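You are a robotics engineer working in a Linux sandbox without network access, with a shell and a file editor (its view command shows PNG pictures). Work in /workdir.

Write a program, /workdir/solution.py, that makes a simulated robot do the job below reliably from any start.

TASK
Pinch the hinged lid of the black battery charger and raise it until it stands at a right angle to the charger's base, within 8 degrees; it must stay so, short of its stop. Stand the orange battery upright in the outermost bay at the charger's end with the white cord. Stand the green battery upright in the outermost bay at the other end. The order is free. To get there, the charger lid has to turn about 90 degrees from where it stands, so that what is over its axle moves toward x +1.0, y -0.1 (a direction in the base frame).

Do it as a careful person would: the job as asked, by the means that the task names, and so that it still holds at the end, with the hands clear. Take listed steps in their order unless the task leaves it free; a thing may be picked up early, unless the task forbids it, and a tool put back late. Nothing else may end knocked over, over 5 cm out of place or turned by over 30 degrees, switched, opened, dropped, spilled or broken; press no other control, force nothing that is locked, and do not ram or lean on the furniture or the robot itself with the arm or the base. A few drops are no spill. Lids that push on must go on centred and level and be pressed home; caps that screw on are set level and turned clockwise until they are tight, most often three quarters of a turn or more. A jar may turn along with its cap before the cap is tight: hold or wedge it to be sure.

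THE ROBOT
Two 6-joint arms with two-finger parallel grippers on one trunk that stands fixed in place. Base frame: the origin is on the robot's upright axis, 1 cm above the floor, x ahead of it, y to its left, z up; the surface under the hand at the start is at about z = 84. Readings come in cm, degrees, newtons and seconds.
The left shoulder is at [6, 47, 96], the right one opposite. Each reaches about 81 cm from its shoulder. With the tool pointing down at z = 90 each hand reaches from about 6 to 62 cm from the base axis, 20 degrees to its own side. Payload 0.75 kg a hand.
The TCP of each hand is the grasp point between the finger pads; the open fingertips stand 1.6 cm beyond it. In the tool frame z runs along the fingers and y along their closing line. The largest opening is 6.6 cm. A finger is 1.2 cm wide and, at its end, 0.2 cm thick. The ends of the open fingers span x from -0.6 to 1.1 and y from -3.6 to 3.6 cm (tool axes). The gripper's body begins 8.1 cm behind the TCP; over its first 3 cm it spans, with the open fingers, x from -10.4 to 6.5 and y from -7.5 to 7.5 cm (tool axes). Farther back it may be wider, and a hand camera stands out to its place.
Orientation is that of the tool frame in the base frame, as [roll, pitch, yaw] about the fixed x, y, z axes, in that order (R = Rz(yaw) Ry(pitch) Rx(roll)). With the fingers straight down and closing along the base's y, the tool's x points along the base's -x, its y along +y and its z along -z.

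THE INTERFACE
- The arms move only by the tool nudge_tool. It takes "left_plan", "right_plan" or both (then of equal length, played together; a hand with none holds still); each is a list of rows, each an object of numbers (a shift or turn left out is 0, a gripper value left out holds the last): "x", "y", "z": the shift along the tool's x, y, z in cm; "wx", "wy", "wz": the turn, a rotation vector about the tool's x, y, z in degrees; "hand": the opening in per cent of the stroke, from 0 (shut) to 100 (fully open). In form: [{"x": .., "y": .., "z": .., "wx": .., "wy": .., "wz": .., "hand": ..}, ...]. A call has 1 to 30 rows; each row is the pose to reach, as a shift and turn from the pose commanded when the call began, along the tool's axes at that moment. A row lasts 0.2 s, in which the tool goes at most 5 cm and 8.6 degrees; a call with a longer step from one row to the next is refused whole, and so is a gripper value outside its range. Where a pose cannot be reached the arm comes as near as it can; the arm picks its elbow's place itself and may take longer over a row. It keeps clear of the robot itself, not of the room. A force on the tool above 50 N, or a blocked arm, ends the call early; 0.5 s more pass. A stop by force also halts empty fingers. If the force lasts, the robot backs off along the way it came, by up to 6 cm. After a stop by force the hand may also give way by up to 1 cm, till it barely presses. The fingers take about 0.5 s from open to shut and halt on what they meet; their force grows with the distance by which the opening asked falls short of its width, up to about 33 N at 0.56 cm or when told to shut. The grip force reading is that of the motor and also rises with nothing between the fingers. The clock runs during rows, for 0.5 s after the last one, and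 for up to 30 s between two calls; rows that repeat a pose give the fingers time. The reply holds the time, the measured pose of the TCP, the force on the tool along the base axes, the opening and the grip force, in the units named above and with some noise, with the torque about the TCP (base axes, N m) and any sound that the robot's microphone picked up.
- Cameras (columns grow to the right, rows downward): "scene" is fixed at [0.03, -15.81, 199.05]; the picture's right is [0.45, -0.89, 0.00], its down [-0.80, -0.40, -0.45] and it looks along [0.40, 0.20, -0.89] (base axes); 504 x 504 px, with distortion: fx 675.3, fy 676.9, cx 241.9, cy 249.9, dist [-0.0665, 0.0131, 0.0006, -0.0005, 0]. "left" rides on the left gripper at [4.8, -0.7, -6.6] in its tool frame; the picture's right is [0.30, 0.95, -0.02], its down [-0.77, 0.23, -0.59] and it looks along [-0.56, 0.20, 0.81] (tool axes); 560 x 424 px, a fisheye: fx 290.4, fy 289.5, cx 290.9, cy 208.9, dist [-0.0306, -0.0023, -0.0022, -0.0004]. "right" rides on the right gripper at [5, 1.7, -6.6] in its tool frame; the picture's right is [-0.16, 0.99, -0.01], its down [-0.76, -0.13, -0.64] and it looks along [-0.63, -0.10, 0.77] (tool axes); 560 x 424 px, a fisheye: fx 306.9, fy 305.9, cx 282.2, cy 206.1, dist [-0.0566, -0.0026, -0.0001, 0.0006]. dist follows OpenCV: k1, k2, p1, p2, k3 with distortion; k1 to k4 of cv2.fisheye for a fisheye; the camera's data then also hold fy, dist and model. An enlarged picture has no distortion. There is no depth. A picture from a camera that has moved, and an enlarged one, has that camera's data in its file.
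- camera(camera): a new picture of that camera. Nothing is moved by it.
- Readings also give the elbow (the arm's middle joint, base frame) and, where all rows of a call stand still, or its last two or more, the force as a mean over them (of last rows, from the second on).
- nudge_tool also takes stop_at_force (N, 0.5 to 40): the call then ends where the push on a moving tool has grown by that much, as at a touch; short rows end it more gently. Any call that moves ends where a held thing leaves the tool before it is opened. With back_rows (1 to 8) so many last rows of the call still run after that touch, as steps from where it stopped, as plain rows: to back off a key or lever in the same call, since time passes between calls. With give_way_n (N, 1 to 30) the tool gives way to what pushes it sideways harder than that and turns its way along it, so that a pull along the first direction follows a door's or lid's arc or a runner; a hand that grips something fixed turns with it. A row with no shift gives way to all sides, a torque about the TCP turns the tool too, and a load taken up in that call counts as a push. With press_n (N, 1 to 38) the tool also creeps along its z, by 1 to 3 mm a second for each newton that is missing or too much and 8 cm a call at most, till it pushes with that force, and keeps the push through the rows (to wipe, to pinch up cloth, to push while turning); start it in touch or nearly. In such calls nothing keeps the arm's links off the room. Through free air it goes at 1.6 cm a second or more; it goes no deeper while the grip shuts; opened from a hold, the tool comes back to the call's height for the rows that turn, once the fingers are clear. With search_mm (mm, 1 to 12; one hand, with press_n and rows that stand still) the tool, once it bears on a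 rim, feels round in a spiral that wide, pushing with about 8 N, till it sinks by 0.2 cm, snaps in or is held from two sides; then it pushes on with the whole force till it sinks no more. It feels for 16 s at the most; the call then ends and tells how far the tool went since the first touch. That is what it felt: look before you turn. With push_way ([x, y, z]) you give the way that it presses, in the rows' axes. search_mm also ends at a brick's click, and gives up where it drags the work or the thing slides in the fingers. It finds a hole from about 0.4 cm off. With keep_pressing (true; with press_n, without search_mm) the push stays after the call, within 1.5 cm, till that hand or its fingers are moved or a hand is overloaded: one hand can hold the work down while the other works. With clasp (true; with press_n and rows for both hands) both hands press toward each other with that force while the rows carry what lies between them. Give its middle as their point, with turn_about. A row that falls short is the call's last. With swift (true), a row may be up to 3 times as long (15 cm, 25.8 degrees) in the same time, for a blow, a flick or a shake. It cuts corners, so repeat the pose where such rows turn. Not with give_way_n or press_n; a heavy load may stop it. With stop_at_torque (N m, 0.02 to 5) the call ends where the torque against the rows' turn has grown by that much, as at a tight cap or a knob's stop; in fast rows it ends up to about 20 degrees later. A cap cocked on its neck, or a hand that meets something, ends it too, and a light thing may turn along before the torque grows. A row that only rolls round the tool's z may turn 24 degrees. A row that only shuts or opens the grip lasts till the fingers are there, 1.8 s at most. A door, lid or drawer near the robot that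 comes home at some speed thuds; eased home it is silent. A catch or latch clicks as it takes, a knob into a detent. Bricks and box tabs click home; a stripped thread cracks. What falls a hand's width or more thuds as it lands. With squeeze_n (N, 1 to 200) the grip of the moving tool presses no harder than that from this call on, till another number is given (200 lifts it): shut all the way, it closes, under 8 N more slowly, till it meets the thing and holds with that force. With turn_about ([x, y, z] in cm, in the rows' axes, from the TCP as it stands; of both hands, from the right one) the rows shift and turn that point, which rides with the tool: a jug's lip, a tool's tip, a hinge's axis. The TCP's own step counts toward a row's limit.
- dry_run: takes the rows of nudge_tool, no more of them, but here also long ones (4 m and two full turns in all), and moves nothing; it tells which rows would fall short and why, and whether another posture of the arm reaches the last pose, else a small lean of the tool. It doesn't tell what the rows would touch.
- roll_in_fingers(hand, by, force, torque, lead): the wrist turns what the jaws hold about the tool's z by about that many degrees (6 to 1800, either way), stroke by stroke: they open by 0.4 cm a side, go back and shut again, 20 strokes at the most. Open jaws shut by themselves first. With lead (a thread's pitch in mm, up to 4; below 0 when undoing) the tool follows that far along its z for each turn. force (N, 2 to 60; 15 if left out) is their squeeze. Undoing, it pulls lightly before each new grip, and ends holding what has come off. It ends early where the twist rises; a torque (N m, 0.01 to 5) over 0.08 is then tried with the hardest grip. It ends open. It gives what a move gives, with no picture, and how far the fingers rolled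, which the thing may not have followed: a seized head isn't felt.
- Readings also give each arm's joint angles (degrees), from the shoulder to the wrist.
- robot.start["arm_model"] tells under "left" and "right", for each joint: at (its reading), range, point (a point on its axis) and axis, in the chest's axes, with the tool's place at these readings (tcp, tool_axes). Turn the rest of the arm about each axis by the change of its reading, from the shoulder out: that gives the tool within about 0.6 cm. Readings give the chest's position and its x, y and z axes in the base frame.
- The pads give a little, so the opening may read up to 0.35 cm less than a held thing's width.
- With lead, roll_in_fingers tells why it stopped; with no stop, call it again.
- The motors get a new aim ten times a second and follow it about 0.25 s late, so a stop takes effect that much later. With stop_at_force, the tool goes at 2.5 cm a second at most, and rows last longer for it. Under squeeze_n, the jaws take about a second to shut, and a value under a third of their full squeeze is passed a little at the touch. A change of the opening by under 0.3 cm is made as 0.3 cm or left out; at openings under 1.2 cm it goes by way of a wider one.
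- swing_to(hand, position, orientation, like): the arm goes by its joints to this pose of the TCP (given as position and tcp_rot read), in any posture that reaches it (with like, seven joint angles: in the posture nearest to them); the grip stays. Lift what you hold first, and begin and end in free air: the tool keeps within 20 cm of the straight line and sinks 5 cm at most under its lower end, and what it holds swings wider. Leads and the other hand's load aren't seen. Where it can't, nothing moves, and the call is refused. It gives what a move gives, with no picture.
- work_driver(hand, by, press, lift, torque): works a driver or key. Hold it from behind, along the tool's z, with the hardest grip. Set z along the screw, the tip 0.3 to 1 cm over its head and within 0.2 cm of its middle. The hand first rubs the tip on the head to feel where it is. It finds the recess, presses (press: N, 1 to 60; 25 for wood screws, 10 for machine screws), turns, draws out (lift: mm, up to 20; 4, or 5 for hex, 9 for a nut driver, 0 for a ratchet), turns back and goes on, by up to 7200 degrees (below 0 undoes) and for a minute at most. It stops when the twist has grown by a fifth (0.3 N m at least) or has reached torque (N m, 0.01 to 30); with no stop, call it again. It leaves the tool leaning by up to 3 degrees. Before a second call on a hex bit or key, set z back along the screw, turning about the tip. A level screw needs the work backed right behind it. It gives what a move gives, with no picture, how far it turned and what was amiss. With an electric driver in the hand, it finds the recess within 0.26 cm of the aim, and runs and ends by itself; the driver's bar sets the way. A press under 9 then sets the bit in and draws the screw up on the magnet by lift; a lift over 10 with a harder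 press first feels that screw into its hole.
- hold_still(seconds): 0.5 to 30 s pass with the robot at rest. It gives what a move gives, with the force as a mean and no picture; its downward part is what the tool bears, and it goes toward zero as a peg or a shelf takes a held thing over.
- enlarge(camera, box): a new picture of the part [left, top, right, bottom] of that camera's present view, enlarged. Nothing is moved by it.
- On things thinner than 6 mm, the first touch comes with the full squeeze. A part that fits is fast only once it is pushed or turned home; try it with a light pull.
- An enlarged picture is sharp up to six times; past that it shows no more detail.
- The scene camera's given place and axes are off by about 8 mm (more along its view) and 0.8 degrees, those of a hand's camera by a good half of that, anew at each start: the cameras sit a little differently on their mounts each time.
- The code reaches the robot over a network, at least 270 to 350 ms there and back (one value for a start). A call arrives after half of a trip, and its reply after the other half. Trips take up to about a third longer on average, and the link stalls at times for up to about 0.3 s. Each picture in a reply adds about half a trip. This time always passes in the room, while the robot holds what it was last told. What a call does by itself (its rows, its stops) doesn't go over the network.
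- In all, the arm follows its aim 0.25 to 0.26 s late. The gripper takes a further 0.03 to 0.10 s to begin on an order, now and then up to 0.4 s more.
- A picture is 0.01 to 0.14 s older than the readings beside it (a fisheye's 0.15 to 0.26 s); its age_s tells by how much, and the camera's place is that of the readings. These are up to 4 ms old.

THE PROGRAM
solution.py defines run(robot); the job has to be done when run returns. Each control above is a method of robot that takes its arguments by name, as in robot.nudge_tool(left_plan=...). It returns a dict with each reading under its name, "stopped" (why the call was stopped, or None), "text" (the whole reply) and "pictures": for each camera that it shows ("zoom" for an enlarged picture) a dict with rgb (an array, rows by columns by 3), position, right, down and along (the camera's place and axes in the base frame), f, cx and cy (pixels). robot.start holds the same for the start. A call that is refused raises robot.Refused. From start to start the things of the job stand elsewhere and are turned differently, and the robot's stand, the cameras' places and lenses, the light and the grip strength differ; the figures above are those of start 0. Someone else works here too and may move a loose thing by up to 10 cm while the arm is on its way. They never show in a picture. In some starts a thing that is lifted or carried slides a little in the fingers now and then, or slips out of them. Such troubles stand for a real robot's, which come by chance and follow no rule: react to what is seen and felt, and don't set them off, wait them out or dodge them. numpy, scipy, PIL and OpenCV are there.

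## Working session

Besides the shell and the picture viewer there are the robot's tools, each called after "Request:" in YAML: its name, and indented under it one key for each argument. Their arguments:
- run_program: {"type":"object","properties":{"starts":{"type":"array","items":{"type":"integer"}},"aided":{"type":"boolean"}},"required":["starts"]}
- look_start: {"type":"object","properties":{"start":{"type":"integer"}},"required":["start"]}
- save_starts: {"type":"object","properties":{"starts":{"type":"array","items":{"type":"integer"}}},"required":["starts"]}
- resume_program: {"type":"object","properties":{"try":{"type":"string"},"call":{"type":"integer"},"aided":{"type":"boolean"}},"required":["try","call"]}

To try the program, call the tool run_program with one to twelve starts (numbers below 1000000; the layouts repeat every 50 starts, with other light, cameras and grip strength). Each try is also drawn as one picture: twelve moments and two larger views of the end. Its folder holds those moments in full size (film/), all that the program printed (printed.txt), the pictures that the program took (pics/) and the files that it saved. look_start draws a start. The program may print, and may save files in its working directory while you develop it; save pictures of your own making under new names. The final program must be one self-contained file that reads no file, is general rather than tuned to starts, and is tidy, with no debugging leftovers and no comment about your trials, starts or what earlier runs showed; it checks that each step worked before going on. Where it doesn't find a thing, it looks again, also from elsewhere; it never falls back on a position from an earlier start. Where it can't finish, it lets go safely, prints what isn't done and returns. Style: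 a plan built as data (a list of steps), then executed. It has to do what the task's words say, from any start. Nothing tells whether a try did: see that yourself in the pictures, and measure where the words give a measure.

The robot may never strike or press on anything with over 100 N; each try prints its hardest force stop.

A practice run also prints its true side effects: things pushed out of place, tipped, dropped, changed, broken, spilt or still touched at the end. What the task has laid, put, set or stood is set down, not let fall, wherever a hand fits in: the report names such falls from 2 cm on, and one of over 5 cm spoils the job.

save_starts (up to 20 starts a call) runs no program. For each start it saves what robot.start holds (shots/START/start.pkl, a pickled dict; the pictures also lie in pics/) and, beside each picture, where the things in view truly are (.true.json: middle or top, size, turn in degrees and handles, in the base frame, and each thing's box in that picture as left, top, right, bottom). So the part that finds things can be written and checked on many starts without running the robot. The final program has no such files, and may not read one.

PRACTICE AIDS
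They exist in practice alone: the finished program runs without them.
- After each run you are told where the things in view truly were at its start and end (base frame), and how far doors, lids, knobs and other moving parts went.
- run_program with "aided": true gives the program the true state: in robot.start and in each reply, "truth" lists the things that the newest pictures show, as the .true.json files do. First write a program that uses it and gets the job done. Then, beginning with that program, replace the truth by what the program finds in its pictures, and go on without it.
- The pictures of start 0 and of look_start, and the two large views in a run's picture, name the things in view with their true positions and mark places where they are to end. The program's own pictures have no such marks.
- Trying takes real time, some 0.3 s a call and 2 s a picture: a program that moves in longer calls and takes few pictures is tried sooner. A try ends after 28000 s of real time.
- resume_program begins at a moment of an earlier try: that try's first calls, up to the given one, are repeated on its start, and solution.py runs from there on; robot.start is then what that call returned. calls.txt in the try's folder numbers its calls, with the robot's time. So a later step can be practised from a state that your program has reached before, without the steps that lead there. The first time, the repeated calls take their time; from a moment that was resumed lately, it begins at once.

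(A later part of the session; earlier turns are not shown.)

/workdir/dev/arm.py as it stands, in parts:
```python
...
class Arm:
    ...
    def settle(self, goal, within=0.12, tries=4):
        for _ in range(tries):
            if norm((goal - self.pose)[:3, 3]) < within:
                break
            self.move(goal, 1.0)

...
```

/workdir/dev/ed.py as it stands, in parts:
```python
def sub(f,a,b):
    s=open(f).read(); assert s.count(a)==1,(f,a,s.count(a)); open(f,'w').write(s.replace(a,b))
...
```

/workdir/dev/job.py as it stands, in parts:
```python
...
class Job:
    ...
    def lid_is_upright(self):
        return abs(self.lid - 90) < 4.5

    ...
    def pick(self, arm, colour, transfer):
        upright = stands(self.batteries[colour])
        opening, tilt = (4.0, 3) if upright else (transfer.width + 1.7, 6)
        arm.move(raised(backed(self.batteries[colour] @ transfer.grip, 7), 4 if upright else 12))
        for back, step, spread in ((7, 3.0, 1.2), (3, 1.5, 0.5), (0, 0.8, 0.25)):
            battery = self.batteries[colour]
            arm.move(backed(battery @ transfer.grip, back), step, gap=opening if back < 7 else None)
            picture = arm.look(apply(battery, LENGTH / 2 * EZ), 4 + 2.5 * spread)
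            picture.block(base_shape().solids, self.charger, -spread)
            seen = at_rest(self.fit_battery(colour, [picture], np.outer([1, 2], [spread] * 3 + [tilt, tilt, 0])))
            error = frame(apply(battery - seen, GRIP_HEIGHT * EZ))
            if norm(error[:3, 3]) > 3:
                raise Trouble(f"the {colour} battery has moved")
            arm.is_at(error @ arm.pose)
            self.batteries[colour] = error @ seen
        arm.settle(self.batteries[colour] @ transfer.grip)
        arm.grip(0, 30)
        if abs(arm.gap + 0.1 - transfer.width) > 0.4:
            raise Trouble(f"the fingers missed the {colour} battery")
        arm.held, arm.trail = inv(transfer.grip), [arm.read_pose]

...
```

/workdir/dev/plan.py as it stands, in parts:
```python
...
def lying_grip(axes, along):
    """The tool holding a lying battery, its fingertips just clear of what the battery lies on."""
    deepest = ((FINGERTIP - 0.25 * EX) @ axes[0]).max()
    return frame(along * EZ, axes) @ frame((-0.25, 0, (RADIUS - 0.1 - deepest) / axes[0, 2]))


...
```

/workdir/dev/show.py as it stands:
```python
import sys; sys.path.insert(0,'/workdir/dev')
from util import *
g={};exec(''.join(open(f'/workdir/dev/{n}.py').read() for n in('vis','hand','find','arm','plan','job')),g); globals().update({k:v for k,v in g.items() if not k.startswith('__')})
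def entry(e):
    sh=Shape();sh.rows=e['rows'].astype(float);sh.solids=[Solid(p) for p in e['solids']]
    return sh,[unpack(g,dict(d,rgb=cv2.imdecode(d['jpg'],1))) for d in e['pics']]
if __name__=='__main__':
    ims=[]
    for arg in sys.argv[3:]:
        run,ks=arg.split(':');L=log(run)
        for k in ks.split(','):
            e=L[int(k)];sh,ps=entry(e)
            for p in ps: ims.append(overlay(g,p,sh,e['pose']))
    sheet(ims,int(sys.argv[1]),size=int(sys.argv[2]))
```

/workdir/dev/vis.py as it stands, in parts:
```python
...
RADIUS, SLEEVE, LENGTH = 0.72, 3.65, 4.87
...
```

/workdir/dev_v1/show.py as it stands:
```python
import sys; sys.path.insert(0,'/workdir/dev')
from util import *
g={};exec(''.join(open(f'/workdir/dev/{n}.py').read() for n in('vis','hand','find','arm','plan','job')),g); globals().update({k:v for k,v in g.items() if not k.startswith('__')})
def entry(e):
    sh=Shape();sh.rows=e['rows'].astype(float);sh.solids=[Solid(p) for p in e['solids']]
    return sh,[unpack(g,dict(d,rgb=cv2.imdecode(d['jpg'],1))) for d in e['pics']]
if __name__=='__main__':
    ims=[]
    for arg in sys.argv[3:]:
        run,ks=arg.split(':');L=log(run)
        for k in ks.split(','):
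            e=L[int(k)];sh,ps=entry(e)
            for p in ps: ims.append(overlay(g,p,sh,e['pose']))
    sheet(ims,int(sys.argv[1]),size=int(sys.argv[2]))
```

```bash
cd /workdir && sed -n '/FOUND t 444.3/,/SURVEY t 674/p' runs/015_start11/trace.txt | grep -v 'batteries_in\|survey \[\|fit_charger' | cut -c1-190 | head -70; grep -n ' 47[01]\.\| 46[0-9]\.' runs/015_start11/calls.txt | cut -c1-200 | head
```

```text
FOUND t 444.3 green [-5.64  2.59  0.73] [-1.    0.06  0.  ]
PLAN left cost 0.29 1.44 True [ 0.86  0.   -0.52] [-6.3  3.6  4.2] [0. 0. 1.]
   fit#163 fit_battery [-0.02  0.01  0.46] [ 0.4  2.5 -0. ] sup 0.73
   fit#164 fit_battery [-0.01  0.01  0.46] [ 0.4  2.8 -0. ] sup 0.73
   fit#165 fit_battery [-0.11  0.07 -0.01] [0.3 1.3 0. ] sup 0.80
   fit#166 fit_battery [-0.31  0.03  0.04] [ 0.6 -0.8  0. ] sup 0.74
   fit#167 fit_battery [-0.07  0.06 -0.  ] [0.3 0.1 0. ] sup 0.77
   fit#168 fit_battery [-0.14  0.05  0.01] [ 0.6 -1.   0. ] sup 0.75
TROUBLE t 471.7 the left arm was stopped: stopped in row 1 (left hand): the force on the tool passed its limit at 50 N (the readings are from after the stop); the commanded pose is now the m
  sight left [-0.25  0.33 -0.17] [-0.2 -1.6 -3.1]
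  sight right [ 1.19  0.15 -0.17] [-2.7 -0.7  2.6]
SURVEY t 489.1 [48.36  5.35 85.  ] yaw -6.4 lid 88.5 orange[-0.01 -3.59  1.12] [-0.02  0.    1.  ] cord -1 [0.49 0.18]
  cand 0.87 green [-5.3   3.01  0.68] [-0.99  0.16  0.  ] tint 0.83
  cand 0.85 green [-8.92  3.13  0.59] [ 0.99 -0.17  0.  ] tint 0.84
FOUND t 497.0 green [-5.3   3.01  0.68] [-1.    0.05  0.  ]
PLAN left cost 0.31 1.44 True [ 0.86  0.   -0.52] [-6.3  3.6  4.2] [0. 0. 1.]
   fit#181 fit_battery [0.26 0.04 0.71] [ 0.3  1.5 -0. ] sup 0.73
   fit#182 fit_battery [0.27 0.04 0.71] [ 0.3  1.6 -0. ] sup 0.74
   fit#183 fit_battery [-0.16  0.03 -0.04] [ 0.3 -0.5 -0. ] sup 0.79
   fit#184 fit_battery [-0.19  0.02 -0.03] [ 0.3 -0.9 -0. ] sup 0.79
   fit#185 fit_battery [-0.02  0.02 -0.05] [ 0.2 -1.4 -0. ] sup 0.77
   fit#186 fit_battery [-0.09  0.01 -0.04] [ 0.3 -2.9  0. ] sup 0.77
PICKED left 1.23 [-58.  36.  90.  40.  38. 107.] [ 0.37  0.31 -0.09]
  sight left [ 0.27  0.65 -0.35] [-1.9  1.  -2.5]
  sight right [1.38 0.55 0.13] [-2.3 -1.5  3.4]
   fit#189 fit_battery [0.14 0.09 0.01] [-0.5 -2.2 -0. ] sup 0.70
   fit#190 fit_battery [0.14 0.09 0.01] [-0.6 -2.2 -0. ] sup 0.70
 MEASURE t 556.2 green h 0.77 miss [ 63.71 -13.02] mm tilt 1.1 held [0.17 0.09 1.22] [-0.84  0.01 -0.55] 1.23
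  sight left [ 0.33  0.82 -0.37] [-1.8  0.8 -2.5]
  sight right [1.4  0.53 0.02] [-1.8 -1.4  3.5]
   fit#193 fit_battery [ 0.07 -0.03 -0.  ] [0.7 0.6 0. ] sup 0.72
   fit#194 fit_battery [ 0.07 -0.02 -0.01] [0.6 0.7 0. ] sup 0.72
 MEASURE t 566.6 green h 0.90 miss [18.89 -2.71] mm tilt 0.8 held [0.14 0.06 1.28] [-0.84 -0.   -0.54] 1.23
  creep 0.7 24 -1.0,0.6,9.7 -1.0,0.6,9.7 -1.1,0.7,10.0 -1.3,0.8,10.0 -0.8,0.7,9.5 -0.1,0.7,9.0 -0.2,0.4,8.8 0.0,0.4,8.0 -0.1,0.1,7.7 0.5,-1.1,6.2 0.5,-1.0,6.2 0.5,-1.1,6.0 0.6,-1.2,5.8 0.7,-
  sight left [ 0.35  0.94 -0.35] [-2.   0.9 -2.5]
  sight right [1.38 0.54 0.06] [-1.8 -1.3  3.6]
   fit#197 fit_battery [ 0.02  0.01 -0.01] [-0.2 -0.1  0. ] sup 0.76
   fit#198 fit_battery [ 0.02  0.01 -0.01] [-0.2 -0.1 -0. ] sup 0.76
 MEASURE t 603.4 green h 0.20 miss [-0.35 -1.12] mm tilt 0.3 held [0.14 0.07 1.3 ] [-0.84 -0.   -0.54] 1.23
  creep 0.7 8 -0.3,-1.1,2.0 -0.3,-1.1,2.0 -0.3,-1.2,1.8 0.5,-0.8,1.8 0.5,-0.8,1.8 0.7,-1.0,1.6 0.7,-1.0,1.6 0.1,0.1,3.2
  sight left [ 0.35  0.92 -0.38] [-2.1  0.9 -2.6]
  sight right [1.4  0.53 0.05] [-1.9 -1.3  3.5]
   fit#201 fit_battery [-0.01  0.    0.01] [ 0.   0.2 -0. ] sup 0.74
   fit#202 fit_battery [-0.01  0.    0.01] [ 0.   0.3 -0. ] sup 0.74
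 MEASURE t 617.0 green h 0.30 miss [0.24 0.19] mm tilt 0.1 held [0.14 0.07 1.29] [-0.84 -0.   -0.54] 1.23
  creep -0.35 26 0.0,0.3,2.8 -0.4,0.6,3.3 -0.4,0.6,3.3 -0.4,0.6,3.3 -0.6,0.7,3.5 -0.6,0.8,3.6 -0.6,0.7,3.4 -0.4,0.5,3.1 0.2,-0.4,1.2 0.1,-0.4,1.3 -0.0,-0.1,1.6 -0.3,-0.0,2.2 -0.3,-0.3,1.7 -0
  sight left [ 0.33  0.92 -0.39] [-2.2  0.8 -2.5]
  sight right [1.4  0.52 0.05] [-1.8 -1.3  3.5]
   fit#205 fit_battery [ 0.01  0.   -0.  ] [-0.2 -0.2  0. ] sup 0.73
   fit#206 fit_battery [ 0.01  0.01 -0.  ] [-0.2 -0.2  0. ] sup 0.74
 MEASURE t 653.4 green h -0.38 miss [-0.82 -0.03] mm tilt 0.7 held [0.14 0.08 1.3 ] [-0.84  0.   -0.54] 1.23
  sight left [ 0.36  0.92 -0.41] [-2.   1.2 -2.6]
  sight right [1.41 0.5  0.05] [-1.8 -1.3  3.5]
   fit#209 fit_battery [-0.01  0.01  0.01] [-0.2 -0.4  0. ] sup 0.66
   fit#210 fit_battery [-0.01  0.01  0.01] [-0.3 -0.4  0. ] sup 0.66
 MEASURE t 658.6 green h -1.85 miss [-1.85  0.84] mm tilt 0.9 held [0.13 0.08 1.29] [-0.84  0.01 -0.55] 1.23
  sight left [-0.03  0.17  0.21] [-0.3 -0.9 -3.1]
  sight right [ 1.09 -0.06 -0.16] [-2.2 -0.8  2.6]
SURVEY t 674.0 [48.36  5.35 85.  ] yaw -6.4 lid 88.3 orange[-0.02 -3.62  1.15] [-0.01  0.01  1.  ] green[-0.02  3.68  1.16] [-0.01  0.01  1.  ] cord -1 [0.51 0.18]
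257:257 461.3 s nudge_tool
258:258 461.7 s enlarge
259:259 464.8 s nudge_tool
260:260 465.2 s enlarge
261:261 467.4 s nudge_tool
262:262 468.5 s nudge_tool
263:263 469.6 s nudge_tool
264:264 470.6 s nudge_tool
265:265 471.7 s nudge_tool
```

```bash
cd /workdir && python3 dev/show.py 3 420 015_start11:163,165,167,181,183,185; ls runs/015_start11/ runs/015_start11/film
```

```text
runs/015_start11/:
calls.txt
film
film.png
log.pkl
pics
printed.txt
solution.py
trace.txt

runs/015_start11/film:
00_0s.png
01_25s.png
02_65s.png
03_91s.png
04_119s.png
05_171s.png
06_216s.png
07_302s.png
08_374s.png
09_465s.png
10_636s.png
11_684s.png
```

View /workdir/pics/a.png

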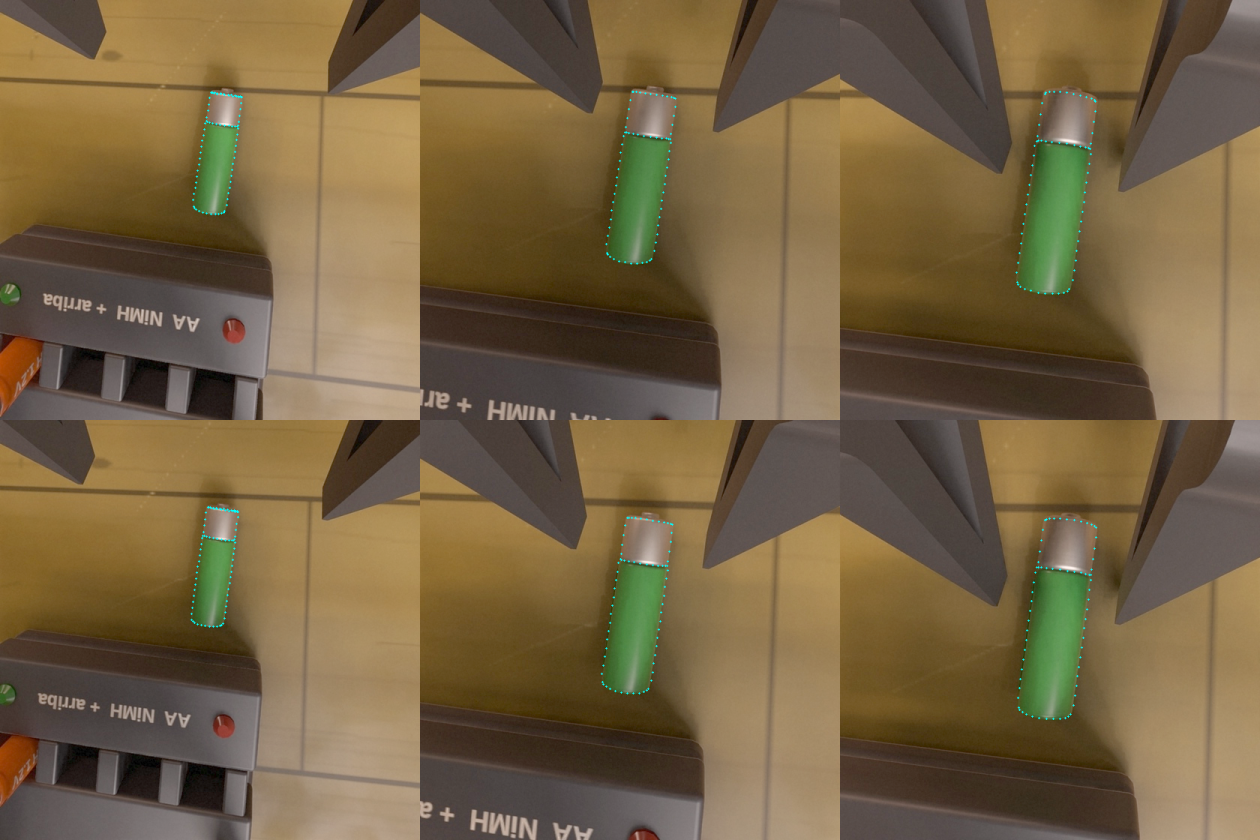

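```bash
cd /workdir/dev && python3 - <<'E'
from ed import *
sub('plan.py','(RADIUS - 0.1 - deepest)','(RADIUS - 0.18 - deepest)')
sub('job.py','arm.settle(self.batteries[colour] @ transfer.grip)','arm.settle(self.batteries[colour] @ transfer.grip, tries=4 if upright else 2)')
sub('job.py','abs(self.lid - 90) < 4.5','abs(self.lid - 90) < 4')
E
sh build.sh debug.py; mkdir -p ../dev_v2; cp vis.py hand.py find.py arm.py plan.py job.py debug.py ../dev_v2/
```

```text
(no output)
```

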